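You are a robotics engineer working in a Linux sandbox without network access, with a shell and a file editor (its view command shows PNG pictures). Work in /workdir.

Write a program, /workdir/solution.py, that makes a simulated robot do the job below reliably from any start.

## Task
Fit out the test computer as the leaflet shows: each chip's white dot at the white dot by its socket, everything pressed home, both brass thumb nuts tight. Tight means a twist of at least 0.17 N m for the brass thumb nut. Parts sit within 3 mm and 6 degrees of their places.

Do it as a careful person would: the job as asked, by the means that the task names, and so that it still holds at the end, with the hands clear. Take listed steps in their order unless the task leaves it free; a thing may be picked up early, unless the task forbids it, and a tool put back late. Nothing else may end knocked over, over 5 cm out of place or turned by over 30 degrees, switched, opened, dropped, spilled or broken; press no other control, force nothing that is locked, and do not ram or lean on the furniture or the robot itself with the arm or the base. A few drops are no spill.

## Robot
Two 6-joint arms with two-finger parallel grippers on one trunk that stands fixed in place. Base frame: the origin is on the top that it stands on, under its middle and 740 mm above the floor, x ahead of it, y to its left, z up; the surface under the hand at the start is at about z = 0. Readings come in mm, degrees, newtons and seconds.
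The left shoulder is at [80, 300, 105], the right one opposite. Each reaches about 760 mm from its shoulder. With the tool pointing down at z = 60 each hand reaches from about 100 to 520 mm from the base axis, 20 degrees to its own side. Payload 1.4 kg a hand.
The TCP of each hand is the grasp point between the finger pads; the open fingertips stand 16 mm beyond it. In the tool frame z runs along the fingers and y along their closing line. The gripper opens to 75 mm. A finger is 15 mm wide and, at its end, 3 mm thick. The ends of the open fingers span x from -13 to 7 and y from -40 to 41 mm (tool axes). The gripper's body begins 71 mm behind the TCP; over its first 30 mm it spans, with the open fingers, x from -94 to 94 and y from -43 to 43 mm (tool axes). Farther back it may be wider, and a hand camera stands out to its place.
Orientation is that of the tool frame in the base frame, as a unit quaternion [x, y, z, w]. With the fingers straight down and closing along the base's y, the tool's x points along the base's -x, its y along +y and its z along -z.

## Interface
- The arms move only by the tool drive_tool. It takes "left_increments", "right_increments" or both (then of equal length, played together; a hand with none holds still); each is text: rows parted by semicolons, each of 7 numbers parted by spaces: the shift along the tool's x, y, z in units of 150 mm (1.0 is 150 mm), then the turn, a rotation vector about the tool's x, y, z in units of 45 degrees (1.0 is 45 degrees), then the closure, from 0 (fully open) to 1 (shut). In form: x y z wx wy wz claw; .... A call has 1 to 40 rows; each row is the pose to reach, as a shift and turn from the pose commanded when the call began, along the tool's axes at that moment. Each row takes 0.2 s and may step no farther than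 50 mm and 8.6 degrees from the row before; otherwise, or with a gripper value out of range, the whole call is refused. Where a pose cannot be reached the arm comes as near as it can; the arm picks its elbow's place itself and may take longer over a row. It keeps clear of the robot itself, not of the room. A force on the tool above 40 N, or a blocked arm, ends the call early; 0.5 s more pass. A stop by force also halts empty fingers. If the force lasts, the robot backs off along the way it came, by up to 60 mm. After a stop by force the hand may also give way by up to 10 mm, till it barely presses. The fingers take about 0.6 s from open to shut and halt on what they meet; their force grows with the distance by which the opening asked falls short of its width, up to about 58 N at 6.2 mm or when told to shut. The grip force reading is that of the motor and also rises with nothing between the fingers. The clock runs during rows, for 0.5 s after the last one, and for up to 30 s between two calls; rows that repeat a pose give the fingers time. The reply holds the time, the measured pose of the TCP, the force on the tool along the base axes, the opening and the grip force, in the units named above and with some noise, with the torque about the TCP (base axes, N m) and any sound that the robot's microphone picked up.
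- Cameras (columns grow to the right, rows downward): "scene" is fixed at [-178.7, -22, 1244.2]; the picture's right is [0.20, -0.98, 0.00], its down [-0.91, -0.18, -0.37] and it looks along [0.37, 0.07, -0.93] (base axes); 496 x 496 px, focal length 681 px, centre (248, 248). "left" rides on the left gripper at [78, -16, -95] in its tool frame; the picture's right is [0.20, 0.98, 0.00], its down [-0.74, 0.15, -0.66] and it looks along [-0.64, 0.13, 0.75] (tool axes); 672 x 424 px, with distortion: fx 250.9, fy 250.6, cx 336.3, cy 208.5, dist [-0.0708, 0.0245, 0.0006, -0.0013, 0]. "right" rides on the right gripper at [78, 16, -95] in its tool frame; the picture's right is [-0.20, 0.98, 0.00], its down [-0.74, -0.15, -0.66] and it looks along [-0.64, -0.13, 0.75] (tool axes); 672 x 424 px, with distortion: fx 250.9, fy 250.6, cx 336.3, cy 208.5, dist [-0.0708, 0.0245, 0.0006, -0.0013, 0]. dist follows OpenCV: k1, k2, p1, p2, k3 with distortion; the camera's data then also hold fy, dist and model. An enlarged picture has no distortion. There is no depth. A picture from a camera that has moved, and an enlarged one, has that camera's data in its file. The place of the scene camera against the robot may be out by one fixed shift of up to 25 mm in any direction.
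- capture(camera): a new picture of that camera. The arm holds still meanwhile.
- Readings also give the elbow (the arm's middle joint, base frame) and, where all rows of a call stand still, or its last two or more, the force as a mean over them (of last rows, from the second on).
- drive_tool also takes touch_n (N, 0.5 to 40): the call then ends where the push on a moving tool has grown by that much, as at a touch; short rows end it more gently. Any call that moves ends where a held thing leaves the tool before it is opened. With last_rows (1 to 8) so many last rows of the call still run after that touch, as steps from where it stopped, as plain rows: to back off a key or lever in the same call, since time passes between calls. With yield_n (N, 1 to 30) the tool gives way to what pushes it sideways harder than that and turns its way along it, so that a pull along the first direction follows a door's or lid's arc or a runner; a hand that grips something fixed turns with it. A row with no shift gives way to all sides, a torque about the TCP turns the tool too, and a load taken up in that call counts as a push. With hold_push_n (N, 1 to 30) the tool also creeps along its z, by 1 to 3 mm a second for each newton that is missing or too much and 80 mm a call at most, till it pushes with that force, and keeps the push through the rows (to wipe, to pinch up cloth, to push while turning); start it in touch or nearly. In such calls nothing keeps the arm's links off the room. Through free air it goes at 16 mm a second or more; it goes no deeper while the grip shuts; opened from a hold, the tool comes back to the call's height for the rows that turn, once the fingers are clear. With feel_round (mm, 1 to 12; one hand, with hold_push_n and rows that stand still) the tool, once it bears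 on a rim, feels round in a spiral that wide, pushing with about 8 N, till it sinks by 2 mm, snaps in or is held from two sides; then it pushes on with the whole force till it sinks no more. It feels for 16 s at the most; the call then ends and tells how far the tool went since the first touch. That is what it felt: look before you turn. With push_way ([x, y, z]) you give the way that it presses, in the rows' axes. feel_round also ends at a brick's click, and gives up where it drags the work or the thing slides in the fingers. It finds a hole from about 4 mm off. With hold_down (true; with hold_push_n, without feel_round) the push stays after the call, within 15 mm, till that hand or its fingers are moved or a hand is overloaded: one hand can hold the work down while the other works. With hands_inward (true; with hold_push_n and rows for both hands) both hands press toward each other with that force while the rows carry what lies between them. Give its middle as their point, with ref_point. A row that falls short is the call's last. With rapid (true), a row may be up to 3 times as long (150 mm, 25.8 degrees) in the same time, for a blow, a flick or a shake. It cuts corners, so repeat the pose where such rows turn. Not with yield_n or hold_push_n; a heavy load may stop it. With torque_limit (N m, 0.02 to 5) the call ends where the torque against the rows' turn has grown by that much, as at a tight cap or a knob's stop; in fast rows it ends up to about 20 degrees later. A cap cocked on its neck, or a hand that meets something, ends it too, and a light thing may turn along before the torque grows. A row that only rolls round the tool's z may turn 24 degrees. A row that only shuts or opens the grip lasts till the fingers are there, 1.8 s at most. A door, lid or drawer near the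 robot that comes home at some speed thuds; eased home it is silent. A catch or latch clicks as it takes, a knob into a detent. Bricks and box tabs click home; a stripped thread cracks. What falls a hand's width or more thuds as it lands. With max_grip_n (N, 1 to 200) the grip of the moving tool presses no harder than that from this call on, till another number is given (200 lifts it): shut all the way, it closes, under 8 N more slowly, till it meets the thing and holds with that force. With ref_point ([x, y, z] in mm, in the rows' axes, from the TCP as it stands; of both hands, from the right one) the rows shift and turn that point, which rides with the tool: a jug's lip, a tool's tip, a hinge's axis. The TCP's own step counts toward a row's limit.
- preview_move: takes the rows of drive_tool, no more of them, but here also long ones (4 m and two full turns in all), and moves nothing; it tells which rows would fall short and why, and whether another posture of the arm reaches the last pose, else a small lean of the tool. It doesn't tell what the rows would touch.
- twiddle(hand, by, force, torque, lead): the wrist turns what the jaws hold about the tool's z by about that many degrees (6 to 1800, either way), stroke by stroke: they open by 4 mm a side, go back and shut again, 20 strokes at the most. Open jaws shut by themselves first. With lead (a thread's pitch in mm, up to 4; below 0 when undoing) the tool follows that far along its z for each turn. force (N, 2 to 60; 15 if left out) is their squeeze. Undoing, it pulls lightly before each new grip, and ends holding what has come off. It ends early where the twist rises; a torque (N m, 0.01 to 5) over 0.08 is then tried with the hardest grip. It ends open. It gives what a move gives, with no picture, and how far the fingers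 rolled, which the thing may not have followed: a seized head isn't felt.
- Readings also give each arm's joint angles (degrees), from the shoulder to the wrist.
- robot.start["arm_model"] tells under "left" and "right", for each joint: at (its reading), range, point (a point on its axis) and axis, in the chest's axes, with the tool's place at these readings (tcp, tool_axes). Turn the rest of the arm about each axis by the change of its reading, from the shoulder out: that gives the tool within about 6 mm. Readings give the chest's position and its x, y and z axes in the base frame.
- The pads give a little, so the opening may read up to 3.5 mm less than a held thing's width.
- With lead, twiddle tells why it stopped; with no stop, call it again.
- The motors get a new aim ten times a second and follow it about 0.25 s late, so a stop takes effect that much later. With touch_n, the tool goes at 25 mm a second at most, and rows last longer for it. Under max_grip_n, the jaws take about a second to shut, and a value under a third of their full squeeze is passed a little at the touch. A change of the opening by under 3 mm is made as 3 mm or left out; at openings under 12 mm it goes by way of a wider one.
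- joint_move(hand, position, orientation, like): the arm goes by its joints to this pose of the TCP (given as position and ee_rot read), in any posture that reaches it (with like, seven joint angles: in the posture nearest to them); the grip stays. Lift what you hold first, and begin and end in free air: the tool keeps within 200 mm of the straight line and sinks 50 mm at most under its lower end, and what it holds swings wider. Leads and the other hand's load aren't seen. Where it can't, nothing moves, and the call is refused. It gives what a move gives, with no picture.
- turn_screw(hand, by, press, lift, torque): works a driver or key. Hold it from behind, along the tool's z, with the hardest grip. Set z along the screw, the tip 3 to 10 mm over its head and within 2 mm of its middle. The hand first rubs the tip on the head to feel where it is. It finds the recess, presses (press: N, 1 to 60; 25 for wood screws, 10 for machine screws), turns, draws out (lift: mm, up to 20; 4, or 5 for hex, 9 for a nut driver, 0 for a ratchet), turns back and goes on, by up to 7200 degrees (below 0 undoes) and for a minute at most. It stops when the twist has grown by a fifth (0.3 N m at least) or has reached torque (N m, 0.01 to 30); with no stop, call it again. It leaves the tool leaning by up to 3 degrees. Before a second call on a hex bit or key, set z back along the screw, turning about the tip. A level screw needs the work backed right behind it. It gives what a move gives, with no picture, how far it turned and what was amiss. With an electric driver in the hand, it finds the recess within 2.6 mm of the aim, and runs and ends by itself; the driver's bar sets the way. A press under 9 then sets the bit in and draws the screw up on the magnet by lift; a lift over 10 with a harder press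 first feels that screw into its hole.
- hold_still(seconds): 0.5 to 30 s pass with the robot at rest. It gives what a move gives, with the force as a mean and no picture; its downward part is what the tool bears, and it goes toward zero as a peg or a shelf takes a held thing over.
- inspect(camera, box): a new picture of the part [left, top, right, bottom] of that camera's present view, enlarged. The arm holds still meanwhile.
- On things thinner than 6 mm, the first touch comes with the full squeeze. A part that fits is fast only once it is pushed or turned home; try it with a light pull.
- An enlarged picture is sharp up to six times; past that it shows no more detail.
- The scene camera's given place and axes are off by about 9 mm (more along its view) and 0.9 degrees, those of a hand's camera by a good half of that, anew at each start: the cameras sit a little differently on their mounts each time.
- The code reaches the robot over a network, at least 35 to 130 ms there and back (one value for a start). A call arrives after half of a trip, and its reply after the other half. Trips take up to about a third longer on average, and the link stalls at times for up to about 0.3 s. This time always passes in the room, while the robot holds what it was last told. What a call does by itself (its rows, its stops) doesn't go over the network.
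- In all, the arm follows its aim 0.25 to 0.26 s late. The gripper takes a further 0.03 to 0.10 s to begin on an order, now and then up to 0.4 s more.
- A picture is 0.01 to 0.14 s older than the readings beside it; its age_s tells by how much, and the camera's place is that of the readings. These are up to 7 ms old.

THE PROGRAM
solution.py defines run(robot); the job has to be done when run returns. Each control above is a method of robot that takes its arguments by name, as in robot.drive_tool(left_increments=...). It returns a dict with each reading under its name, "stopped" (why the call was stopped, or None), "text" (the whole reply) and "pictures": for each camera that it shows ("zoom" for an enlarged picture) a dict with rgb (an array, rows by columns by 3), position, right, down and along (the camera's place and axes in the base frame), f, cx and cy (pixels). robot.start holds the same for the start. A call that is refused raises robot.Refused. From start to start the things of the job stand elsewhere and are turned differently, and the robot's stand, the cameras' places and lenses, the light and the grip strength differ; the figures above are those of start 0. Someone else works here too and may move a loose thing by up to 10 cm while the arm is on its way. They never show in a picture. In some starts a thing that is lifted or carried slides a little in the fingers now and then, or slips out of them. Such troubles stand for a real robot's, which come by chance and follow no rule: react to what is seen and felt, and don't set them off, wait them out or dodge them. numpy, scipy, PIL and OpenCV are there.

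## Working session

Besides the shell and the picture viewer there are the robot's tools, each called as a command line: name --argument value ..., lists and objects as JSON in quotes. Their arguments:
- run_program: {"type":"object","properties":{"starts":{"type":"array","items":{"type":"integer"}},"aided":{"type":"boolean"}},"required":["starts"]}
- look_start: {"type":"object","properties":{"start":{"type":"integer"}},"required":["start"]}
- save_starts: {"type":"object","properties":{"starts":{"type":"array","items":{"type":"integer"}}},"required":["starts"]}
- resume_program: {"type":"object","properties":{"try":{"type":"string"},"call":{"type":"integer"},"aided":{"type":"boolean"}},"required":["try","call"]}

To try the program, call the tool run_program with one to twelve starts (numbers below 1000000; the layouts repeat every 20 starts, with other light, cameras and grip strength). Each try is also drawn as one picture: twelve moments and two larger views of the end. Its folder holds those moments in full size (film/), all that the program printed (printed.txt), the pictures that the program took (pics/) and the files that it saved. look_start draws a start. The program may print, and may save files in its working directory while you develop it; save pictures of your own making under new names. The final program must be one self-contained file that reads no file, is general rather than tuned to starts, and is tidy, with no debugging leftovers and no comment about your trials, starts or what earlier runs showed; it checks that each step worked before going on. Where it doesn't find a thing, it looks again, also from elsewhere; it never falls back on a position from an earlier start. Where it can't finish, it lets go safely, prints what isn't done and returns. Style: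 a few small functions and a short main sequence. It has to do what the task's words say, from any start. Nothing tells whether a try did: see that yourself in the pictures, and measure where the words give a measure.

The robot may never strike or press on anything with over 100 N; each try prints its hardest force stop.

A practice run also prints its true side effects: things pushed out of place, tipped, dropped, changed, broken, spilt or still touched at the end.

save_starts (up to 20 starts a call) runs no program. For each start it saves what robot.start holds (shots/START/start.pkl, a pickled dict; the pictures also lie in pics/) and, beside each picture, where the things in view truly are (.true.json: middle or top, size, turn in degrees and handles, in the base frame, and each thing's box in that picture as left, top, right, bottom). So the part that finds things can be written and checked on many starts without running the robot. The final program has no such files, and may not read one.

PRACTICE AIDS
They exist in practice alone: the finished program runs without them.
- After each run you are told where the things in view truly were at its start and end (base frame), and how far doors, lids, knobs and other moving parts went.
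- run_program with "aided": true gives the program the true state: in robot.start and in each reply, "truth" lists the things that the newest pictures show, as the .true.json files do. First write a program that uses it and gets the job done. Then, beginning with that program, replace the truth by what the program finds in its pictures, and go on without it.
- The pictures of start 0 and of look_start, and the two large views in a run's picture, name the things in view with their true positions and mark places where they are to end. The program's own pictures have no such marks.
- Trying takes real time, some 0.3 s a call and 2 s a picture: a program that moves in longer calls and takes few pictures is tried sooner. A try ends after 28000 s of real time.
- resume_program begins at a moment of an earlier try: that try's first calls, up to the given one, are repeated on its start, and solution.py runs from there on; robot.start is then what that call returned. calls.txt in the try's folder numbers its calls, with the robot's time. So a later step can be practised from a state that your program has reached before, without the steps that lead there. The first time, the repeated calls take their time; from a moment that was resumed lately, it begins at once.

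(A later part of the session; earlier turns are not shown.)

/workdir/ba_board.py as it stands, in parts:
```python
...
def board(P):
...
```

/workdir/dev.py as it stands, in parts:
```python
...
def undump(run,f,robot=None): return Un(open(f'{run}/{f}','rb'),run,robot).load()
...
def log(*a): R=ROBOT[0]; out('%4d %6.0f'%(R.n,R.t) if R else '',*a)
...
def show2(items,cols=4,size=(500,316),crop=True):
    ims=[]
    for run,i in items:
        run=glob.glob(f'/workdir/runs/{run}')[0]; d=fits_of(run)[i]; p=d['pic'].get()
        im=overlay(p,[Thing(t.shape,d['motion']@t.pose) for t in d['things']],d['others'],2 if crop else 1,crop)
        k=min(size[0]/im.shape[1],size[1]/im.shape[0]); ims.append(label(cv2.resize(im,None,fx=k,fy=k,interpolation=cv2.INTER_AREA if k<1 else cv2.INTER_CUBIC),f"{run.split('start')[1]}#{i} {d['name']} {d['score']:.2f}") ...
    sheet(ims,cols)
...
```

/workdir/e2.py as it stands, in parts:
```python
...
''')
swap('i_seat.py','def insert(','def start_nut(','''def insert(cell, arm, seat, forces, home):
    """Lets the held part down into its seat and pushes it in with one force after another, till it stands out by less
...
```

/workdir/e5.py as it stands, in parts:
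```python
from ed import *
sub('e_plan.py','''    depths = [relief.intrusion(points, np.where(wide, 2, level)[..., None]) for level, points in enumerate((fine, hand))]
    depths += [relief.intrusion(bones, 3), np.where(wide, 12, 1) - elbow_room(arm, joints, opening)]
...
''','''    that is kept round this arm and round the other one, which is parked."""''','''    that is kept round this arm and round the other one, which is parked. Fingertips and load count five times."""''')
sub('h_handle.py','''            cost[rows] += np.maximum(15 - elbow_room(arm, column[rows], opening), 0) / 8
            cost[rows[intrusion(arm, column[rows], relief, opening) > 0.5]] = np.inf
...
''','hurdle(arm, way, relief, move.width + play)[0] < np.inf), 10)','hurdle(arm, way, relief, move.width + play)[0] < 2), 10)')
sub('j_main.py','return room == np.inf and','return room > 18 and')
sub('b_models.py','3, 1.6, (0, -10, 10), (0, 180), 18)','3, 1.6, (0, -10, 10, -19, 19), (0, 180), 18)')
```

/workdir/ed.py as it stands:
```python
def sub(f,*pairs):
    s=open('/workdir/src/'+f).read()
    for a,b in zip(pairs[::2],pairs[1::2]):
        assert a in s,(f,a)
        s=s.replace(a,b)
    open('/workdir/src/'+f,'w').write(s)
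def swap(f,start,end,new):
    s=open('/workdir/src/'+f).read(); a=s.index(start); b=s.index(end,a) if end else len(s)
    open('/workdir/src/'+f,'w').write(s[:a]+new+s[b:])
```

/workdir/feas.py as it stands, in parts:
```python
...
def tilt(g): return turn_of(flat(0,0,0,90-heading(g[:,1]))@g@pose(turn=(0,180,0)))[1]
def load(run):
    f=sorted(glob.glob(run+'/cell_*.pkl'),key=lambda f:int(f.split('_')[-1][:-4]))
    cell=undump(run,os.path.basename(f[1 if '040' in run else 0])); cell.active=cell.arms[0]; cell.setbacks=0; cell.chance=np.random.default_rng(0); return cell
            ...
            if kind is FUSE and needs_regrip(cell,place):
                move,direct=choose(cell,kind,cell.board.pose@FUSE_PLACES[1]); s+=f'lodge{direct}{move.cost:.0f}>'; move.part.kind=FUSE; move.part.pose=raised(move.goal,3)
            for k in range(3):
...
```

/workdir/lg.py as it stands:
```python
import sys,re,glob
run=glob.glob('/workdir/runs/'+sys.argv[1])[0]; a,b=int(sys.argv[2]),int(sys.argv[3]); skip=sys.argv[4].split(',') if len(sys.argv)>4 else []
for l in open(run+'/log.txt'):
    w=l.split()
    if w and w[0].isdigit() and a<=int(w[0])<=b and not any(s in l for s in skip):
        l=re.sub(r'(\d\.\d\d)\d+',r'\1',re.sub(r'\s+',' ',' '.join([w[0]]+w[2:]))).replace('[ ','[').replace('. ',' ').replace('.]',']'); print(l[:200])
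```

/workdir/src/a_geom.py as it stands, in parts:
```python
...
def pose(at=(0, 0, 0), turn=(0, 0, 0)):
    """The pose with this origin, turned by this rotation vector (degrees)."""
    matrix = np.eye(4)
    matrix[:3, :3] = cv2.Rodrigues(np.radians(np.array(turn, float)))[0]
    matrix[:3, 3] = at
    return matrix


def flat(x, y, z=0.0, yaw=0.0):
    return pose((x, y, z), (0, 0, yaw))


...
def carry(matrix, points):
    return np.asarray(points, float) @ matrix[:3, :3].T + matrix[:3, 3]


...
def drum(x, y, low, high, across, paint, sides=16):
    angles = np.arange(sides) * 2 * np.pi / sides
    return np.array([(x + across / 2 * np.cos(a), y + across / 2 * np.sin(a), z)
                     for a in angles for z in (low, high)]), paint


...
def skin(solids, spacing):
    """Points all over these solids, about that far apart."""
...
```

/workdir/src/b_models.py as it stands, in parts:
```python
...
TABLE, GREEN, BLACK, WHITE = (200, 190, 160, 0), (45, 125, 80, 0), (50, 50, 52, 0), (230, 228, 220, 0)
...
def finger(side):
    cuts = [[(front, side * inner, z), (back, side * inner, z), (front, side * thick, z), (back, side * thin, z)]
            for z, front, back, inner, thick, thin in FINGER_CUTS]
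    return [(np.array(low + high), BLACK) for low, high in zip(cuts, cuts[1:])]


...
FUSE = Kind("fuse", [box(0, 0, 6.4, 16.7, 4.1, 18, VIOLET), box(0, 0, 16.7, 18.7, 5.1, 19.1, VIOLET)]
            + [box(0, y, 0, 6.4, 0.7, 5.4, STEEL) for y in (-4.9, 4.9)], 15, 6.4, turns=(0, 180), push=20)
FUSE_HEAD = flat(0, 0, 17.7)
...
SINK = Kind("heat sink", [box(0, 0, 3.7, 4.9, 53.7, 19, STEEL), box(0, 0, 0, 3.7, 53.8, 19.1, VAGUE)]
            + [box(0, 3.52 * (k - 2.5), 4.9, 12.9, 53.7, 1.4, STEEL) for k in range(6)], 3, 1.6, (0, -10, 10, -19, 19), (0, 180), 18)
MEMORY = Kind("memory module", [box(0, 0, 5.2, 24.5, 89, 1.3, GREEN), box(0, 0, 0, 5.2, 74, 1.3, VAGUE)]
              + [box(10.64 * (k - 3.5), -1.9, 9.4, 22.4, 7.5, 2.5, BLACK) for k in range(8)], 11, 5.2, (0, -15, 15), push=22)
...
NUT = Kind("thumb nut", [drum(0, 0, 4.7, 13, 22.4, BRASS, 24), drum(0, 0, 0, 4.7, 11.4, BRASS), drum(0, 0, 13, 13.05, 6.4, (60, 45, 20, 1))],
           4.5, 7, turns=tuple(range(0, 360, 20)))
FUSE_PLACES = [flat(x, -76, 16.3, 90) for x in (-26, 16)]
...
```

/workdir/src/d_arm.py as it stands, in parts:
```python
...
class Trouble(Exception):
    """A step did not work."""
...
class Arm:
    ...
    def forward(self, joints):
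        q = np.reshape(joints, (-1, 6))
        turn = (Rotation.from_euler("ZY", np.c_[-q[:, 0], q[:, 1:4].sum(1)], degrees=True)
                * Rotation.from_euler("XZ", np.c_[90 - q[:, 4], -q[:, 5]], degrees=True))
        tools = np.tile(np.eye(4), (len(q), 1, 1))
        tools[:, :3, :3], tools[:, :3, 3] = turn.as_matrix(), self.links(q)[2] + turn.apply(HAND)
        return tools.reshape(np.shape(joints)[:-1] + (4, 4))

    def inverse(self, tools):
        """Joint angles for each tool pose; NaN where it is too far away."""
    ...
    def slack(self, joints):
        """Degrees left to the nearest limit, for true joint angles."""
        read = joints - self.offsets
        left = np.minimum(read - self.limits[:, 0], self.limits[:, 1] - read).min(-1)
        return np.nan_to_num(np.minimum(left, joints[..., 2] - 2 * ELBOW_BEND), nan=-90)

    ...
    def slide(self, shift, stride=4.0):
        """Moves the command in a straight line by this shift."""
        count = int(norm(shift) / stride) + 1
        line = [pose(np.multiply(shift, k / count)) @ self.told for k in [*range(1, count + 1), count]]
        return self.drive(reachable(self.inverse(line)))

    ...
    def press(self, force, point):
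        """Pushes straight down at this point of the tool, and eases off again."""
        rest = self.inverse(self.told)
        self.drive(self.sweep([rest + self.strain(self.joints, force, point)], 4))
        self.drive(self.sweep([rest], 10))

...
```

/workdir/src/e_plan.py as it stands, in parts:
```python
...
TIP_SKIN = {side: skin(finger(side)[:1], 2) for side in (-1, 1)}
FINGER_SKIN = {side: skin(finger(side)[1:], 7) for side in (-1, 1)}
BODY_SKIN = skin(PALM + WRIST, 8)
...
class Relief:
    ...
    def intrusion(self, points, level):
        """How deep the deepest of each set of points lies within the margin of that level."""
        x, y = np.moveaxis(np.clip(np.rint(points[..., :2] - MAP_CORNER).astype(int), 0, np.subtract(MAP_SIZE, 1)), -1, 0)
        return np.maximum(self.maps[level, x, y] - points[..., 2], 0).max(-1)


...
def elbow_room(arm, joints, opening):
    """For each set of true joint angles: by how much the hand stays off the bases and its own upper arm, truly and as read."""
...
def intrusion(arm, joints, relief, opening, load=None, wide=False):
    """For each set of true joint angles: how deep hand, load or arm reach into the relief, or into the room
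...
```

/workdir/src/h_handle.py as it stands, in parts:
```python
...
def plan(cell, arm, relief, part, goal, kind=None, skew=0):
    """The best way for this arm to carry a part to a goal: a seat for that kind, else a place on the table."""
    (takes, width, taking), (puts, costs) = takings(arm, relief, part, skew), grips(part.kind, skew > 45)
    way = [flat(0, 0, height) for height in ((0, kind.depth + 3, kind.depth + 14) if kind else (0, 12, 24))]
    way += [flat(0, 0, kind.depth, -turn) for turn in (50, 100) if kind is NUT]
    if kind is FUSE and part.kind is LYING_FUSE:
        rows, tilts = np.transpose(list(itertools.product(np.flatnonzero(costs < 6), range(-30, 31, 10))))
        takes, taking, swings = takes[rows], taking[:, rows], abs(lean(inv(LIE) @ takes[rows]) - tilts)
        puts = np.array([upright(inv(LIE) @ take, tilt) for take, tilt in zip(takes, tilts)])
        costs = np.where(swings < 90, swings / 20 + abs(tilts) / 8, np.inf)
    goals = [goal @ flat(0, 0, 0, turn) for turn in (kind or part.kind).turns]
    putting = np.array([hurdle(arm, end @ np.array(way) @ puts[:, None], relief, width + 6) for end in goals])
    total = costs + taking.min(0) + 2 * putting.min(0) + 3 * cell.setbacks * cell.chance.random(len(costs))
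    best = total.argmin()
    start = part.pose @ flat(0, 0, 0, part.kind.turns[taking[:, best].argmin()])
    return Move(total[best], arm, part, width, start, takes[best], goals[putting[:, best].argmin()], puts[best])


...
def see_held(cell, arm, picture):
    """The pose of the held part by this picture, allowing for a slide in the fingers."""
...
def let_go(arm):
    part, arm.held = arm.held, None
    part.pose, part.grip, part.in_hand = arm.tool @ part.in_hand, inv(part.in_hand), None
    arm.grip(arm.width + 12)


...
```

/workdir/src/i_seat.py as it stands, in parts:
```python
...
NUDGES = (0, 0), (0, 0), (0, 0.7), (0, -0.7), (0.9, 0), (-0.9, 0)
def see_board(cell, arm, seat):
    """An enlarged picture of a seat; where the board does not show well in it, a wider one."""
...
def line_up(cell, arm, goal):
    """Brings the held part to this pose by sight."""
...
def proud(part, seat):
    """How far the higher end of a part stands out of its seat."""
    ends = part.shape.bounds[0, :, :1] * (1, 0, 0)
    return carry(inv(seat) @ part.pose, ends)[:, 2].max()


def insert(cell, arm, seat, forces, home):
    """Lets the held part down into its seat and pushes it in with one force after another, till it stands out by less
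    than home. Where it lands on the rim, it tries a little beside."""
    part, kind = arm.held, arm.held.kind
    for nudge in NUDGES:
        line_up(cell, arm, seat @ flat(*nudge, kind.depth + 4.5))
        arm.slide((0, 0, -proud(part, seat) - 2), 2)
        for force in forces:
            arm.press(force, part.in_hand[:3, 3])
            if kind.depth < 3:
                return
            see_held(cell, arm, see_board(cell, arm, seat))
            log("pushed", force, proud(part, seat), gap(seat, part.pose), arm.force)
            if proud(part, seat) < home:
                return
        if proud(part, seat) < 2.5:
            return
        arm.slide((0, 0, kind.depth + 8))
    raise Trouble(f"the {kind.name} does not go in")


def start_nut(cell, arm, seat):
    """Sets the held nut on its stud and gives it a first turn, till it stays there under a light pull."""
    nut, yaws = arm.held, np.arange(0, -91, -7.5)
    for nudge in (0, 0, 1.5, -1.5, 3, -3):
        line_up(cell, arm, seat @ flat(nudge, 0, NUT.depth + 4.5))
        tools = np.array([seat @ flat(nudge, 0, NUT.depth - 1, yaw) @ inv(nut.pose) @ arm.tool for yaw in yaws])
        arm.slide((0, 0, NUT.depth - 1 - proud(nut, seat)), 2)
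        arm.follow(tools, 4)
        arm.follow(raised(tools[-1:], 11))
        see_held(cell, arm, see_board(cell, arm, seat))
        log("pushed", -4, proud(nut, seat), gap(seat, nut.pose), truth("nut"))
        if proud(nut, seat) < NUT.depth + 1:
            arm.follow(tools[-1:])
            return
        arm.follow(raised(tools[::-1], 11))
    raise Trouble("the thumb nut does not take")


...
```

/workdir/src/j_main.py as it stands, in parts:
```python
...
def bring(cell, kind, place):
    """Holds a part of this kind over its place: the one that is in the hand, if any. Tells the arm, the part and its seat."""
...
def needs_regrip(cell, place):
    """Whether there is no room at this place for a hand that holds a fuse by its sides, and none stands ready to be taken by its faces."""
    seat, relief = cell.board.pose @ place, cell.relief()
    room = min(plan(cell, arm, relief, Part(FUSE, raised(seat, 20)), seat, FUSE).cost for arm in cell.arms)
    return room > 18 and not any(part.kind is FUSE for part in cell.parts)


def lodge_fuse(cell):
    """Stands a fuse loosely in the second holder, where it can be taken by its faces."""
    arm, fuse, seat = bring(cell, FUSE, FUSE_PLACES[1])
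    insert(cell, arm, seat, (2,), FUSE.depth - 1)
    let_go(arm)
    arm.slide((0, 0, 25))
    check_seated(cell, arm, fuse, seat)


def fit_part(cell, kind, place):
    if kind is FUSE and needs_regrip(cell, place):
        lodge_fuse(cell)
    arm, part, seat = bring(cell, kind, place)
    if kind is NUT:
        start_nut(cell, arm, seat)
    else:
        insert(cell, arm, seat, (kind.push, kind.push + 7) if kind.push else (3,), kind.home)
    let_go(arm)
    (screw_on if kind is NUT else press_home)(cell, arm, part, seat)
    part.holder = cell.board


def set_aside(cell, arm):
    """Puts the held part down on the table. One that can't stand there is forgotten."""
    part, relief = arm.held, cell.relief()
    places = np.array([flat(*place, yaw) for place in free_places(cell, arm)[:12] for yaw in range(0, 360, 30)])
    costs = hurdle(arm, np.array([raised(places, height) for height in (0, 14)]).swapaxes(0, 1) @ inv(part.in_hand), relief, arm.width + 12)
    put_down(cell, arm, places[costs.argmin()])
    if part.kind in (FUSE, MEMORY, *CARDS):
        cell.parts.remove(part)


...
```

```bash
cd /workdir; cat > t47.py <<'E'
from feas import *
run='runs/055_start0'
cell=undump(run,'cell_309.pkl'); D=undump(run,'drives.pkl'); arm=cell.arms[0]
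B=inv(cell.board.pose)
for d in D:
    if 342<=d['n']<=393:
        T=arm.forward(d['joints']+d['offsets']); 
        pts=np.concatenate([np.r_[TIP_SKIN[s],skin(finger(s)[1:],2)]+(0,s*8.8,0) for s in(-1,1)]+[BODY_SKIN])
        P=carry(B@T,pts); r=norm(P[:,:2]-POSTS[1],axis=1); k=np.argmin(np.hypot(np.maximum(r-3,0),np.maximum(P[:,2]-101,0)))
        print(d['n'],(B@T)[:3,3].round(1),'tilt %.1f'%tilt(T),'near post',pts[k].round(0),'r %.1f z %.1f'%(r[k],P[k,2]),d['force'],d['torque'])
E
python t47.py
```

```text
342 [-25.6 -70.   58.8] tilt -4.9 near post [-59.  28. -44.] r 12.4 z 108.3 [-0.3 -0.8  0.9] [ 0.02 -0.03  0.  ]
343 [-25.7 -70.8  58.6] tilt -4.3 near post [-60.  28. -45.] r 12.1 z 108.2 [-0.1  0.1  1.1] [-0.05  0.06 -0.02]
345 [-25.3 -70.3  52.5] tilt -4.4 near post [-66.  30. -51.] r 5.4 z 108.3 [ 0.8 -1.   5. ] [ 0.14 -0.16 -0.01]
346 [-27.  -69.6  48.8] tilt -5.7 near post [-67.  28. -51.] r 5.1 z 106.6 [-2.4 -0.3 22.5] [ 0.2  -0.74  0.05]
347 [-26.3 -70.   50.4] tilt -5.6 near post [-66.  30. -51.] r 6.2 z 107.7 [-1.9 -1.2  3.9] [ 0.31 -0.43 -0.01]
349 [-28.7 -70.9  44.2] tilt -5.6 near post [-69.  28. -51.] r 4.7 z 103.1 [-3.2 -0.7 26.1] [ 0.25 -0.85  0.06]
350 [-26.2 -70.4  49.4] tilt -5.9 near post [-67.  30. -51.] r 6.1 z 107.5 [-3.2  0.   3.7] [ 0.22 -0.46 -0.01]
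352 [-27.4 -70.8  56.7] tilt -5.0 near post [-60.  28. -45.] r 12.7 z 107.4 [-1.7  0.4  0.3] [ 0.04 -0.06  0.  ]
354 [-26.1 -68.6  58.6] tilt -1.3 near post [-60.  28. -45.] r 7.5 z 105.0 [ 0.7 -0.6  3.4] [ 0.11 -0.09 -0.03]
355 [-26.6 -68.6  58.9] tilt -0.8 near post [-60.  28. -45.] r 7.2 z 104.9 [-0.8  1.2  1.7] [-0.04 -0.1   0.03]
356 [-26.  -69.2  58.8] tilt -0.9 near post [-60.  28. -45.] r 7.8 z 104.7 [-0.2  0.1  3.2] [ 0.03 -0.17  0.01]
357 [-25.8 -68.8  58.9] tilt -0.7 near post [-60.  28. -45.] r 7.3 z 104.8 [ 0.5 -0.3  3.6] [ 0.11 -0.22  0.01]
359 [-27.2 -69.2  57.4] tilt -1.4 near post [-60.  28. -45.] r 8.2 z 104.6 [-0.7  0.4  2.8] [ 0.03 -0.16  0.04]
360 [-26.5 -70.7  57.4] tilt -1.0 near post [-61.  28. -47.] r 7.5 z 106.2 [ 0.  -0.7  2.9] [ 0.08 -0.13  0.  ]
361 [-24.8 -70.3  57.3] tilt -0.9 near post [-61.  31. -47.] r 7.1 z 105.9 [ 0.5 -0.1  5.4] [ 0.1  -0.32  0.02]
362 [-25.2 -70.7  57.6] tilt -0.5 near post [-61.  31. -47.] r 7.3 z 105.7 [ 0.2 -1.   3.8] [ 0.13 -0.21  0.06]
364 [-26.1 -69.8  57.8] tilt -1.2 near post [-60.  28. -45.] r 8.5 z 104.2 [ 0.6 -2.   5.5] [ 0.19 -0.34  0.03]
366 [-26.4 -68.7  56. ] tilt -2.0 near post [-61.  28. -47.] r 6.4 z 105.6 [-0.9 -2.2 13.1] [ 0.35 -0.82  0.12]
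367 [-28.9 -65.9  47.6] tilt -5.0 near post [-61.  28. -47.] r 6.2 z 101.5 [-8.4 -1.6 25.6] [ 0.74 -1.99  0.16]
368 [-27.6 -67.2  53.9] tilt -3.8 near post [-60.  28. -45.] r 8.1 z 103.7 [-2.9 -0.8 11. ] [ 0.43 -0.92  0.11]
370 [-30.4 -67.4  46. ] tilt -4.6 near post [-66.  26. -51.] r 2.8 z 103.1 [-5.9 -2.5 31.4] [ 0.53 -1.48  0.09]
371 [-27.2 -67.2  53.8] tilt -3.8 near post [-60.  28. -45.] r 8.0 z 103.4 [-4.   1.5  9.2] [ 0.24 -0.77  0.11]
373 [-26.9 -68.6  56.2] tilt -2.5 near post [-60.  28. -45.] r 8.4 z 104.1 [-3.4  2.2  1.6] [ 0.05 -0.21  0.04]
375 [-26.3 -68.9  58.1] tilt -1.3 near post [-60.  28. -45.] r 7.6 z 104.7 [-1.6  1.4  3.8] [ 0.05 -0.32  0.07]
376 [-26.3 -68.9  58.5] tilt -1.1 near post [-60.  28. -45.] r 7.6 z 104.6 [0.4 0.9 4.9] [ 0.1  -0.27  0.04]
377 [-27.  -69.2  58.8] tilt -0.7 near post [-60.  28. -45.] r 7.6 z 104.5 [-1.4  0.4  5.4] [ 0.06 -0.38  0.05]
378 [-27.4 -69.5  58.6] tilt -0.8 near post [-60.  26. -45.] r 7.9 z 104.6 [0.5 0.  6.1] [ 0.16 -0.34  0.03]
380 [-27.8 -69.1  57.8] tilt -1.3 near post [-60.  26. -45.] r 7.8 z 104.5 [-1.5  0.5  6.1] [ 0.12 -0.37  0.06]
381 [-28. -69.  58.] tilt -1.0 near post [-60.  26. -45.] r 7.5 z 104.4 [-1.6  1.1  7.1] [ 0.11 -0.41  0.06]
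382 [-27.5 -69.4  57.9] tilt -1.0 near post [-60.  26. -45.] r 8.0 z 104.2 [0.1 0.  7.1] [ 0.2  -0.41  0.04]
383 [-27.4 -69.3  57.9] tilt -1.0 near post [-60.  26. -45.] r 7.9 z 104.2 [-0.2 -1.1  8.7] [ 0.15 -0.53  0.03]
385 [-26.7 -69.6  57.8] tilt -1.2 near post [-60.  28. -45.] r 8.3 z 104.2 [-1.2 -0.3  7.3] [ 0.18 -0.48  0.06]
386 [-26.5 -70.   57.7] tilt -1.1 near post [-60.  28. -45.] r 8.6 z 104.2 [-1.2  1.1  6.8] [ 0.12 -0.52  0.03]
388 [-27.2 -68.6  55.8] tilt -1.9 near post [-61.  28. -47.] r 6.3 z 105.4 [-1.4 -0.8 16.3] [ 0.45 -1.08  0.12]
389 [-30.9 -66.8  45.9] tilt -4.9 near post [-66.  24. -51.] r 3.7 z 103.4 [-8.8 -1.8 27.8] [ 0.71 -2.22  0.2 ]
390 [-28.5 -67.3  53.3] tilt -3.6 near post [-61.  28. -47.] r 6.2 z 105.1 [-6.   2.6 13.8] [ 0.33 -1.2   0.11]
392 [-31.2 -67.7  46.1] tilt -4.3 near post [-66.  26. -51.] r 2.7 z 103.0 [-9.1  0.5 33.9] [ 0.38 -2.07  0.21]
393 [-28.1 -67.4  54. ] tilt -3.4 near post [-60.  28. -45.] r 8.0 z 103.3 [-5.1  0.9 14. ] [ 0.38 -1.17  0.15]
```

```bash
cd /workdir; cat > t47.py <<'E'
from feas import *
run='runs/055_start0'
cell=undump(run,'cell_309.pkl'); D=undump(run,'drives.pkl'); arm=cell.arms[0]
B=inv(cell.board.pose)
post=carry(cell.board.pose,skin([drum(*POSTS[1],90,101,5.8,STEEL)],1))
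for d in D:
    if 342<=d['n']<=393:
        T=arm.forward(d['joints']+d['offsets']); P=carry(inv(T),post)-(0,8.8,0)
        o=[]
        for sol in ([np.concatenate([c for c,_ in finger(1)[1:]])],[np.concatenate([c for c,_ in finger(1)])],[c for c,_ in finger(1)]):
            o.append(min((P@ConvexHull(c).equations[:,:3].T+ConvexHull(c).equations[:,3]).max(1).min() for c in sol))
        print(d['n'],np.round(o,1),P[P[:,2].argmin()].round(0),d['force'][2],'%.2f'%norm(d['torque'][:2]))
E
python t47.py | head -24; grep -l "left the tool" runs/*/log.txt | head -20
```

```text
342 [ 3.8  0.5 12. ] [-68.  20. -36.] 0.9 0.04
343 [ 3.5  0.4 11.7] [-68.  20. -37.] 1.1 0.08
345 [ 0.3 -2.1  7.7] [-68.  21. -43.] 5.0 0.21
346 [-1.3 -3.5  6. ] [-69.  20. -45.] 22.5 0.77
347 [-0.2 -2.6  7.4] [-69.  20. -44.] 3.9 0.53
349 [-4.  -5.6  2.6] [-71.  18. -49.] 26.1 0.89
350 [-0.1 -2.4  7.2] [-70.  20. -44.] 3.7 0.51
352 [ 2.4 -0.6 11.7] [-69.  19. -38.] 0.3 0.07
354 [-0.5 -3.3  6.1] [-64.  19. -41.] 3.4 0.14
355 [-1.  -3.7  5.8] [-64.  18. -41.] 1.7 0.11
356 [-0.5 -3.2  6.1] [-65.  20. -41.] 3.2 0.17
357 [-0.6 -3.2  5.8] [-64.  19. -41.] 3.6 0.25
359 [-0.6 -3.3  6.4] [-66.  17. -41.] 2.8 0.16
360 [ 0.1 -2.5  6.9] [-67.  18. -42.] 2.9 0.15
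361 [ 1.1 -1.1  6.3] [-66.  19. -42.] 5.4 0.34
362 [ 0.6 -1.8  6.3] [-67.  18. -42.] 3.8 0.25
364 [-0.4 -3.   6.3] [-65.  19. -42.] 5.5 0.39
366 [-1.  -3.5  5.7] [-65.  19. -42.] 13.1 0.89
367 [-3.3 -5.   2.9] [-65.  18. -46.] 25.6 2.12
368 [-1.  -3.5  5.7] [-65.  18. -42.] 11.0 1.02
370 [-5.3 -6.8  1.8] [-66.  17. -49.] 31.4 1.57
371 [-0.9 -3.4  5.5] [-65.  18. -42.] 9.2 0.81
373 [-0.8 -3.4  6.2] [-65.  19. -42.] 1.6 0.22
375 [-0.3 -2.9  6. ] [-64.  19. -41.] 3.8 0.32
runs/029_start6/log.txt
runs/031_start6/log.txt
```

```bash
cd /workdir; grep -B6 -A3 "left the tool" runs/029_start6/log.txt | cut -c1-220 | head -30; grep -B6 -A3 "left the tool" runs/031_start6/log.txt | cut -c1-220 | head -30; ls runs | tr '\n' ' ' | cut -c1-2500
```

```text
 283    665 arc -95 95 [-1.52 -1.56 -0.53  0.18  0.34 -0.92] 0.49 [ 0.7 -0.6  0.9] [-0.05, 0.03, -0.03] 32.3 0.0 ([94.0, 107.0], -125.0)
 284    668 grip 25 21.4
 285    670 arc 95 76 [-0.47 -0.91 -1.14 -0.11 -0.06  1.36] -1.50 [-2.5  1.9 -0.1] [-0.01, 0.07, 0.17] 21.0 22.0 ([94.0, 107.0], -125.0)
 286    672 arc 76 57 [ 0.97 -1.12 -0.51 -0.25 -0.32  1.06] -1.10 [-0.9  0.7 -1. ] [-0.05, 0.06, 0.09] 21.2 23.9 ([94.0, 107.0], -125.0)
 287    674 arc 57 38 [ 2.8  -1.75 -0.58 -0.43 -0.51  1.9 ] -1.73 [-1.1  1.  -1.1] [0.12, 0.01, 0.21] 21.2 23.9 ([94.0, 107.0], -125.0)
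 288    676 arc 38 19 [ 5.88 -4.28 -0.22 -0.94 -1.52  1.49] -1.47 [-0.8  1.9  0. ] [-0.03, -0.02, 0.16] 20.6 24.6 ([94.0, 107.0], -125.0)
 289    678   REPLY drive_tool {} | stopped in row 7 (left hand): the held thing left the tool; the commanded pose is now the measured one | left joints allow a turn about the tool's z of: [120.0, -120.0]
 289    678 arc 19 0 [ 11.44 -12.04   0.    -2.63  -2.74   0.17] -0.41 [ 1.7 -1.   0.7] [0.02, -0.06, 0.04] 0.0 38.4 ([94.0, 107.0], -125.0)
 290    680 arc 0 -19 [ 11.11 -12.89  -0.24  -2.86  -2.35   0.08] -0.22 [ 3.7 -3.3  1.1] [-0.06, 0.04, 0.02] 0.0 38.8 ([94.0, 107.0], -125.0)
 291    682 arc -19 -38 [ 10.18 -13.9   -0.18  -2.94  -1.86   0.29] -0.41 [ 3.  -4.1  0.8] [-0.03, 0.07, 0.06] 0.0 39.1 ([94.0, 107.0], -125.0)
--
 294    688 arc -76 -95 [  6.24 -14.81   0.02  -2.95  -1.06  -0.28] -0.08 [ 1.9 -2.9  0.9] [-0.05, 0.06, -0.02] 0.0 38.6 ([94.0, 107.0], -125.0)
 296    696 arc -95 95 [-0.75 -1.07 -0.61  0.13  0.19 -0.56] 0.26 [1.9 0.  0.2] [-0.01, 0.01, -0.03] 32.0 0.0 ([94.0, 107.0], -125.0)
 297    699 grip 40 21.3
 298    701 arc 95 76 [ 0.25 -0.61 -1.03 -0.11 -0.05  1.86] -1.88 [-2.   0.5  0.8] [-0.02, -0.03, 0.27] 20.8 36.4 ([94.0, 107.0], -125.0)
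 299    702 arc 76 57 [ 1.45 -0.79 -0.36 -0.46 -0.47  1.64] -1.51 [1.1 0.1 0. ] [0.17, 0.2, 0.12] 21.1 37.7 ([94.0, 107.0], -125.0)
 300    704 arc 57 38 [ 2.8  -1.39 -0.34 -0.54 -0.39  2.7 ] -2.33 [-0.7  1.  -0.6] [0.17, 0.09, 0.25] 21.0 37.2 ([94.0, 107.0], -125.0)
 301    707   REPLY drive_tool {} | stopped in row 7 (left hand): the held thing left the tool; the commanded pose is now the measured one | left joints allow a turn about the tool's z of: [140.0, -100.0]
 301    707 arc 38 19 [16.66 -9.07 -0.55 -2.2  -3.73  0.75] -0.57 [-0.1  1.1 -1. ] [-0.02, 0.03, 0.03] 0.0 38.5 ([94.0, 107.0], -125.0)
 302    709 arc 19 0 [13.13 -9.62 -0.17 -1.99 -2.99  0.33] -0.41 [ 1.3  0.9 -1.5] [-0.07, -0.02, 0.05] 0.0 39.0 ([94.0, 107.0], -125.0)
 303    711 arc 0 -19 [ 12.26 -11.56   0.41  -2.49  -2.84  -0.18] -0.00 [ 4.  -2.2  0.5] [-0.06, 0.08, 0.05] 0.0 38.2 ([94.0, 107.0], -125.0)
--
 309    728 arc -95 95 [-4.17  0.66  0.11  0.59  0.8  -0.55] 0.15 [ 1.5 -0.6  0.8] [-0.01, 0.04, 0.0] 32.0 0.1 ([94.0, 107.0], -125.0)
 310    730 grip 200 21.2
 311    732 arc 95 76 [-0.83 -0.12  0.24  0.18  0.17  2.23] -2.32 [-1.5  1.5  0.9] [-0.03, -0.05, 0.38] 20.7 50.4 ([94.0, 107.0], -125.0)
 312    734 arc 76 57 [-0.17 -0.4   0.29 -0.15 -0.19  1.52] -1.53 [ 0.  -1.9 -0.9] [0.11, 0.12, 0.2] 21.0 50.3 ([94.0, 107.0], -125.0)
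 313    736 arc 57 38 [ 1.84 -0.89  0.92 -0.2  -0.27  3.17] -2.88 [-1.   0.7 -1.4] [0.05, 0.01, 0.44] 20.8 49.9 ([94.0, 107.0], -125.0)
 314    738 arc 38 19 [ 5.06 -3.49  0.9  -0.91 -1.39  2.44] -2.27 [ 0.  -1.1 -0.5] [0.33, -0.05, 0.31] 20.4 50.2 ([94.0, 107.0], -125.0)
 315    739   REPLY drive_tool {} | stopped in row 5 (left hand): the held thing left the tool; the commanded pose is now the measured one | left joints allow a turn about the tool's z of: [120.0, -120.0]
 315    739 arc 19 0 [12.11 -8.67  1.55 -2.35 -2.94  3.73] -3.31 [ 2.5 -1.5  0.2] [0.07, 0.01, 0.04] 0.0 38.4 ([94.0, 107.0], -125.0)
 344    798 arc 90 [-1.46  0.05  0.37] -1.31 0.15 ([94.0, 107.0], -121.0) [-90.0]
 345    800 arc 75 [-1.15  0.14  0.05] -2.84 0.46 ([94.0, 107.0], -121.0) [-90.0]
 346    802 arc 60 [0.73 0.47 0.5 ] -1.93 0.21 ([94.0, 107.0], -121.0) [-90.0]
 347    804 arc 45 [ 2.34 -0.03  0.8 ] -2.41 0.36 ([94.0, 107.0], -122.0) [-90.0]
 348    806 arc 30 [ 5.11 -1.87  0.75] -1.36 0.18 ([94.0, 107.0], -122.0) [-90.0]
 349    807 arc 27 [ 5.55 -2.19  0.87] -1.95 0.26 ([94.0, 107.0], -122.0) [-90.0]
 350    809   REPLY drive_tool {} | stopped in row 5 (left hand): the held thing left the tool; the commanded pose is now the measured one | left joints allow a turn about the tool's z of: [140.0, -100.0]
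 350    809 arc 24 [14.5  -5.9   1.33] -0.59 0.01 ([94.0, 107.0], -121.0) [-89.0]
 351    811 arc 21 [11.68 -5.04  1.48] -0.39 0.06 ([94.0, 107.0], -121.0) [-89.0]
 352    812 arc 18 [11.59 -5.47  1.53] -0.22 0.09 ([94.0, 107.0], -121.0) [-89.0]
002_start1 003_start0 004_start0 005_start16 005_start6 005_start9 006_start6 007_start6 008_start9 009_start13 009_start6 010_start6 011_start6 012_start6 013_start6 014_start6 015_start6 016_start6 017_start6 018_start6 019_start6 020_start6 021_start6 022_start6 023_start6 024_start6 025_start6 026_start6 027_start6 028_start6 029_start6 030_start6 031_start6 032_start6 033_start6 034_start6 035_start6 036_start6 037_start0 037_start1 037_start2 037_start3 037_start4 037_start5 037_start6 037_start7 037_start8 037_start9 038_start0 038_start1 038_start12 038_start16 039_start0 039_start10 039_start11 039_start15 039_start2 039_start5 039_start7 039_start8 040_start0 040_start1 040_start10 040_start12 040_start14 040_start16 040_start7 040_start8 041_start10 041_start11 041_start13 041_start15 041_start16 041_start17 041_start19 041_start2 041_start3 041_start4 041_start5 041_start9 042_start19 043_start13 044_start1 044_start13 044_start14 044_start17 044_start2 044_start5 045_start17 046_start13 047_start13 048_start13 049_start13 050_start13 051_start13 052_start13 053_start13 054_start9 055_start0 055_start10 055_start11 055_start15 055_start19 055_start9 
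```

```bash
cd /workdir; python lg.py 055_start15 460 486 held | cut -c1-170 | tail -22;  python lg.py 055_start10 308 321 held | cut -c1-170 | tail -12; grep -i "sink" runs/055_start15/printed.txt | tail -3; ls runs/055_start15 | head -30
```

```text
462 fit#259 sight BOARD 0.72 n=419 [0.9 -0.3 0.2 0.3 -0 -0.1] 0.2s
462 miss [3.96 -0.31 -0.61 0.58 0.26 0.05] in hand [-0.78 0.41 -0.23 0.01 -0.3 0.32]
464 fit#262 sight BOARD 0.68 n=407 [-0 0.2 0.2 0 0 0 ] 0.1s
464 miss [-0.05 0.35 -0.12 0.37 0.03 0.06] in hand [-0.84 0.14 0.14 -0.18 -0.33 0.22]
470 fit#265 sight BOARD 0.69 n=327 [-0.4 0.3 0.3 0 0.2 0 ] 0.1s
470 fit#266 see_seated heat sink 0.77 n=519 [-0.1 0.6 0.4 -0.2 -0.1 0.1] 0.1s
470 seen at seat 0.76 0.44 [-0.09 0.61 0.36 -0.18 -0.06 0.14]
478 fit#267 sight BOARD 0.76 n=373 [0.5 0 0.1 -0.2 -0.2 0.1] 0.1s
478 fit#268 see_seated heat sink 0.84 n=392 [-0.4 0.4 2 -0.7 0.4 -0.1] 0.1s
478 seen at seat 0.84 2.36 [-0.35 0.41 2.02 -0.73 0.37 -0.13]
485 fit#269 sight BOARD 0.75 n=382 [-0.3 -0.2 0.1 -0 0 0.1] 0.1s
485 fit#270 see_seated heat sink 0.84 n=374 [-0.3 0.4 1.7 -0.6 0.3 -0.1] 0.1s
485 seen at seat 0.84 1.99 [-0.28 0.43 1.74 -0.55 0.32 -0.09]
485 TROUBLE Trouble('the heat sink is not home')
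310 fit#216 sight BOARD 0.84 n=655 [-0.1 0.2 -0.2 0 0 0 ] 0.2s
310 miss [0.19 0.11 -0.24 0 0.03 -0.03] in hand [0.03 -0.19 -0.05 -0.07 -0.02 -0.04]
314 fit#219 sight BOARD 0.79 n=527 [0.2 0.2 -0.2 -0.1 0 -0 ] 0.2s
314 pushed 20 1.26 [1.8 -0.11 1.24 -0.08 -0.65 -0.22] [-2.4 0.5 3.3]
317 fit#222 sight BOARD 0.80 n=547 [-0.4 -0.2 -0 -0 -0 -0.1] 0.2s
317 pushed 27 -0.31 [1.99 0.21 -0.35 0.28 -1.13 -0.11] [-6.1 -1.1 0.6]
320 fit#225 sight BOARD 0.80 n=539 [0.5 0.1 0.2 0 -0.1 0.1] 0.1s
320 fit#226 see_seated fuse 0.90 n=112 [0.5 -0.3 1.6 0.5 -1.4 -0.1] 0.0s
320 seen at seat 0.90 1.67 [0.53 -0.25 1.62 0.48 -1.45 -0.08]
320 TROUBLE Trouble('the fuse is not home')
stopped the heat sink can't be fitted
calls.txt
cell.pkl
cell_128.pkl
cell_168.pkl
cell_198.pkl
cell_230.pkl
cell_262.pkl
cell_309.pkl
cell_381.pkl
cell_95.pkl
drives.pkl
film
film.png
fits.pkl
log.txt
pics
printed.txt
solution.py
```

```bash
cd /workdir; python -c "
from dev import *
show2([('055_start15',266),('055_start15',268),('055_start15',270),('055_start10',226)],2,(760,470))"
```

```text
(no output)
```

View /workdir/v/a.png

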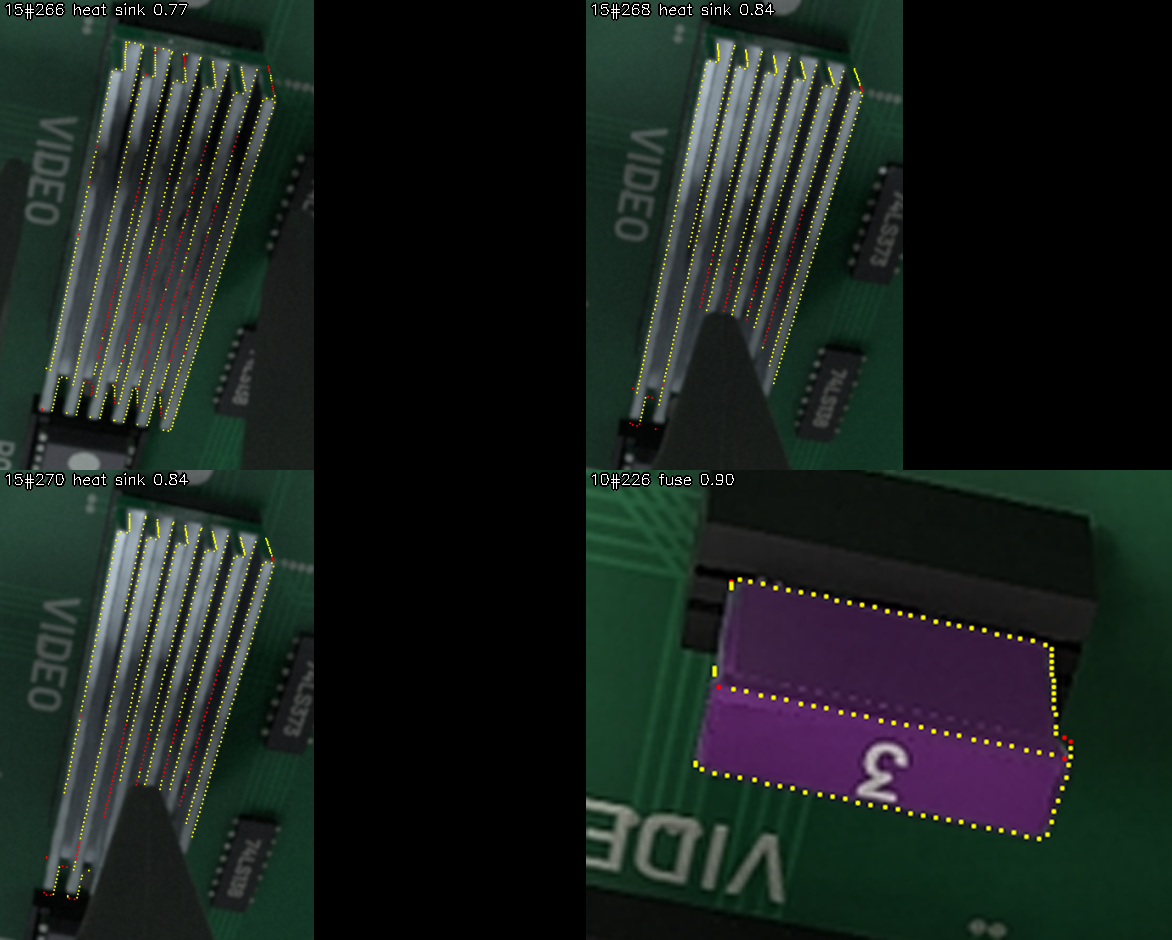

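```bash
cd /workdir; cp -r src old/src_ctx6; cat > e6.py <<'E'
from ed import *
sub('e_plan.py',"FINGER_SKIN = {side: skin(finger(side)[1:], 7) for side in (-1, 1)}",
"FINGER_SKIN = {side: skin([(np.concatenate([corners for corners, _ in finger(side)[1:]]), BLACK)], 7) for side in (-1, 1)}")
sub('h_handle.py',"""    way += [flat(0, 0, kind.depth, -turn) for turn in (50, 100) if kind is NUT]
""","""    way += [flat(0, 0, kind.depth, -turn) for turn in (50, 100) if kind is NUT]
    way += [pose(turn=(0, tilt, 0)) for tilt in (-5, 5) if kind is FUSE and not skew]
""")
sub('b_models.py',"15, 6.4, turns=(0, 180), push=20)","15, 6.4, turns=(0, 180), push=20, home=2.4)","(0, 180), 18)\n","(0, 180), 18, 3)\n")
swap('i_seat.py','def insert(','def start_nut(','''def insert(cell, arm, seat):
    """Lets the held part down into its seat and pushes it in. Where it lands on the rim, it tries a little beside."""
    part, kind = arm.held, arm.held.kind
    for nudge in NUDGES:
        line_up(cell, arm, seat @ flat(*nudge, kind.depth + 4.5))
        arm.slide((0, 0, -proud(part, seat) - 2), 2)
        for force in (kind.push, kind.push + 7) if kind.push else (3,):
            arm.press(force, part.in_hand[:3, 3])
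            if kind.depth < 3:
                return
            see_held(cell, arm, see_board(cell, arm, seat))
            log("pushed", force, proud(part, seat), gap(seat, part.pose), arm.force)
            if proud(part, seat) < 0.7:
                return
        if proud(part, seat) < max(kind.home, 2.5):
            return
        arm.slide((0, 0, kind.depth + 8))
    raise Trouble(f"the {kind.name} does not go in")


''')
swap('j_main.py','def lodge_fuse(','def set_aside(','''def fit_part(cell, kind, place):
    if kind is FUSE and place is not FUSE_PLACES[1] and needs_regrip(cell, place):
        fit_part(cell, kind, FUSE_PLACES[1]).holder = None
    arm, part, seat = bring(cell, kind, place)
    (start_nut if kind is NUT else insert)(cell, arm, seat)
    let_go(arm)
    (screw_on if kind is NUT else press_home)(cell, arm, part, seat)
    part.holder = cell.board
    return part


''')
E
python e6.py; sed -i 's/move.part.pose=raised(move.goal,3)/move.part.pose=move.goal/; s/if kind is FUSE and needs_regrip/if kind is FUSE and i==5 and needs_regrip/' feas.py;  M=5 N=8 python feas.py '040_*' '041_*'
```

```text
040_start0 fus:l6/-38/20 fus:l16/30*(r6,127)>l4/-38/-0 hea:l1/-0 5s
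040_start1 fus:lodgeTrue4>l4/-0*/-0 fus:l12/-0>l4/-38/10 hea:l7/-30*>l1/-0 8s
040_start10 fus:lodgeTrue3>l4/-0*/-0 fus:FAIL hea:l6/20(r2,113) 1s
040_start12 fus:l6/20/-20 fus:l17/-30*>l4/-30/-0 hea:l5/-30>l1/-0 11s
040_start14 fus:lodgeTrue4>l4/-0*/-0 fus:l8/15/20 hea:l3/-10 2s
040_start16 fus:l11/20/30 fus:FAIL hea:l3/-10 1s
040_start7 fus:r5/-30/-0 fus:l11/27/30(r2,147) hea:l1/-0 3s
040_start8 fus:l13/24>l9/-20/-20 fus:l12/-30*>l5/-0/-0 hea:l1/-0 5s
041_start10 fus:lodgeTrue3>l4/-0*/-0 fus:FAIL hea:l5/20(r3,113) 2s
041_start11 fus:l34/20*(r3,43)>l6/10/-20 fus:l36/20*(r-2,43)>l4/-30/-0 hea:l3/-10 5s
041_start13 fus:r4/-38/-0 fus:l4/-38/-0 hea:l1/-0 3s
041_start15 fus:lodgeTrue7>l4/-0*/-0 fus:l14/-38*>l7/-0/10 hea:l10/30(r4,109) 4s
041_start16 fus:r9/-30/-30 fus:l15/30>r4/-30/-0 hea:l3/-10 6s
041_start17 fus:l5/30/-20 fus:l4/-38/-0 hea:l1/-0 2s
041_start19 fus:lodgeTrue4>l4/-0*/-0 fus:l4/-38/10 hea:l1/-0 2s
041_start2 fus:l5/24/-20 fus:l18/15>l9/15/20 hea:l1/-0 4s
041_start3 fus:lodgeTrue6>l4/-0*/-0 fus:l11/20*>l3/-38/-0 hea:l1/-0 6s
041_start4 fus:l7/-20/-20 fus:l9/10/10(r10,201) hea:l7/-20*>l1/-0 5s
041_start5 fus:l5/30/-20 fus:l9/-30/-30 hea:l2/-10 2s
041_start9 fus:l15/30*(r5,133)>l5/30/-20 fus:l27/10*>l4/-38/-0 hea:l1/-0 8s
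```

```bash
cd /workdir; cat > t48.py <<'E'
from feas import *
def best(cell,part):
    relief=cell.relief(part); top=carry(part.pose,part.kind.skin); c=top.mean(0); c[2]=top[norm(top[:,:2]-c[:2],axis=1)<3,2].max()
    L=[]
    for arm in cell.arms:
        P=list(itertools.product(range(0,360,10),(-46,-38,-30,-15,0,10,15,20,25,30,35,40),(-20,0,20)))
        T=np.array([flat(*c,y)@pose(turn=(b,0,0))@pose(turn=(0,180+t,0))@flat(-1+6*np.sign(t),0,-16) for y,t,b in P]); J=arm.inverse(T); sl=arm.slack(J)
        k=np.flatnonzero(sl>2)
        if not len(k): continue
        r=elbow_room(arm,J[k],0); i=intrusion(arm,J[k],relief,0)
        L+=[(round(r[n],1),arm.side,P[m],round(sl[m],1),round(i[n],1)) for n,m in enumerate(k) if i[n]<3]
    print('   ',part.kind.name,c.round(0),'r',round(abs(c[0]+1j*c[1]-cell.arms[0].foot)),[l for l in sorted(L,key=lambda l:-min(l[0],25)+abs(l[2][1])/100) if l[2][2]==0][:2],sorted(L,key=lambda l:-l[0])[:1])
for run in '040_start0 041_start10 040_start7 041_start11 041_start15 041_start9 041_start4 041_start3'.split():
    cell=load('runs/'+run); print(run)
    for p in cell.parts:
        if p.holder is None and abs(p.pose[0,3]+1j*p.pose[1,3]-cell.arms[0].foot)<135: best(cell,p)
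E
python t48.py
```

```text
040_start0
    fuse [143. 266.   4.] r 90 [(np.float64(31.1), 'left', (20, 30, 0), np.float64(21.8), np.float64(1.4)), (np.float64(25.4), 'left', (40, 30, 0), np.float64(23.1), np.float64(0.4))] [(np.float64(49.1), 'right', (100, -38, 20), np.float64(24.1), np.float64(0.0))]
041_start10
    heat sink [141. 379.  13.] r 113 [(np.float64(29.0), 'left', (90, 10, 0), np.float64(25.4), np.float64(0.0)), (np.float64(31.6), 'left', (90, 15, 0), np.float64(24.1), np.float64(0.0))] [(np.float64(45.1), 'left', (70, 40, 20), np.float64(9.5), np.float64(0.2))]
040_start7
    fuse [183. 315.   4.] r 124 [(np.float64(31.0), 'left', (50, 0, 0), np.float64(28.5), np.float64(0.0)), (np.float64(26.3), 'left', (60, 0, 0), np.float64(27.7), np.float64(0.0))] [(np.float64(79.0), 'left', (50, 25, 20), np.float64(17.5), np.float64(2.6))]
041_start11
    fuse [119. 238.   4.] r 86 [(np.float64(7.1), 'left', (30, 25, 0), np.float64(27.2), np.float64(0.0)), (np.float64(0.6), 'left', (30, 20, 0), np.float64(25.7), np.float64(0.4))] [(np.float64(23.1), 'right', (90, -38, 20), np.float64(51.3), np.float64(1.6))]
041_start15
    heat sink [132. 337.  13.] r 81 [(np.float64(26.0), 'left', (80, 35, 0), np.float64(20.7), np.float64(0.0)), (np.float64(28.0), 'left', (70, 40, 0), np.float64(18.5), np.float64(2.7))] [(np.float64(39.2), 'left', (60, 30, 20), np.float64(17.6), np.float64(0.0))]
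041_start9
    fuse [148. 315.   4.] r 89 [(np.float64(19.9), 'left', (20, 40, 0), np.float64(14.1), np.float64(0.0)), (np.float64(15.8), 'left', (20, 35, 0), np.float64(16.1), np.float64(0.0))] [(np.float64(45.4), 'left', (40, 35, 20), np.float64(13.5), np.float64(0.0))]
041_start4
    fuse [154. 252.   4.] r 105 [(np.float64(25.9), 'left', (30, 15, 0), np.float64(28.5), np.float64(0.0)), (np.float64(34.2), 'left', (20, 20, 0), np.float64(27.1), np.float64(0.0))] [(np.float64(56.5), 'left', (10, 25, 20), np.float64(20.0), np.float64(2.8))]
041_start3
    fuse [159. 353.   4.] r 113 [(np.float64(29.1), 'left', (80, 10, 0), np.float64(29.8), np.float64(0.0)), (np.float64(36.8), 'left', (80, 15, 0), np.float64(28.9), np.float64(0.0))] [(np.float64(65.7), 'left', (60, 25, 20), np.float64(19.7), np.float64(0.0))]
```

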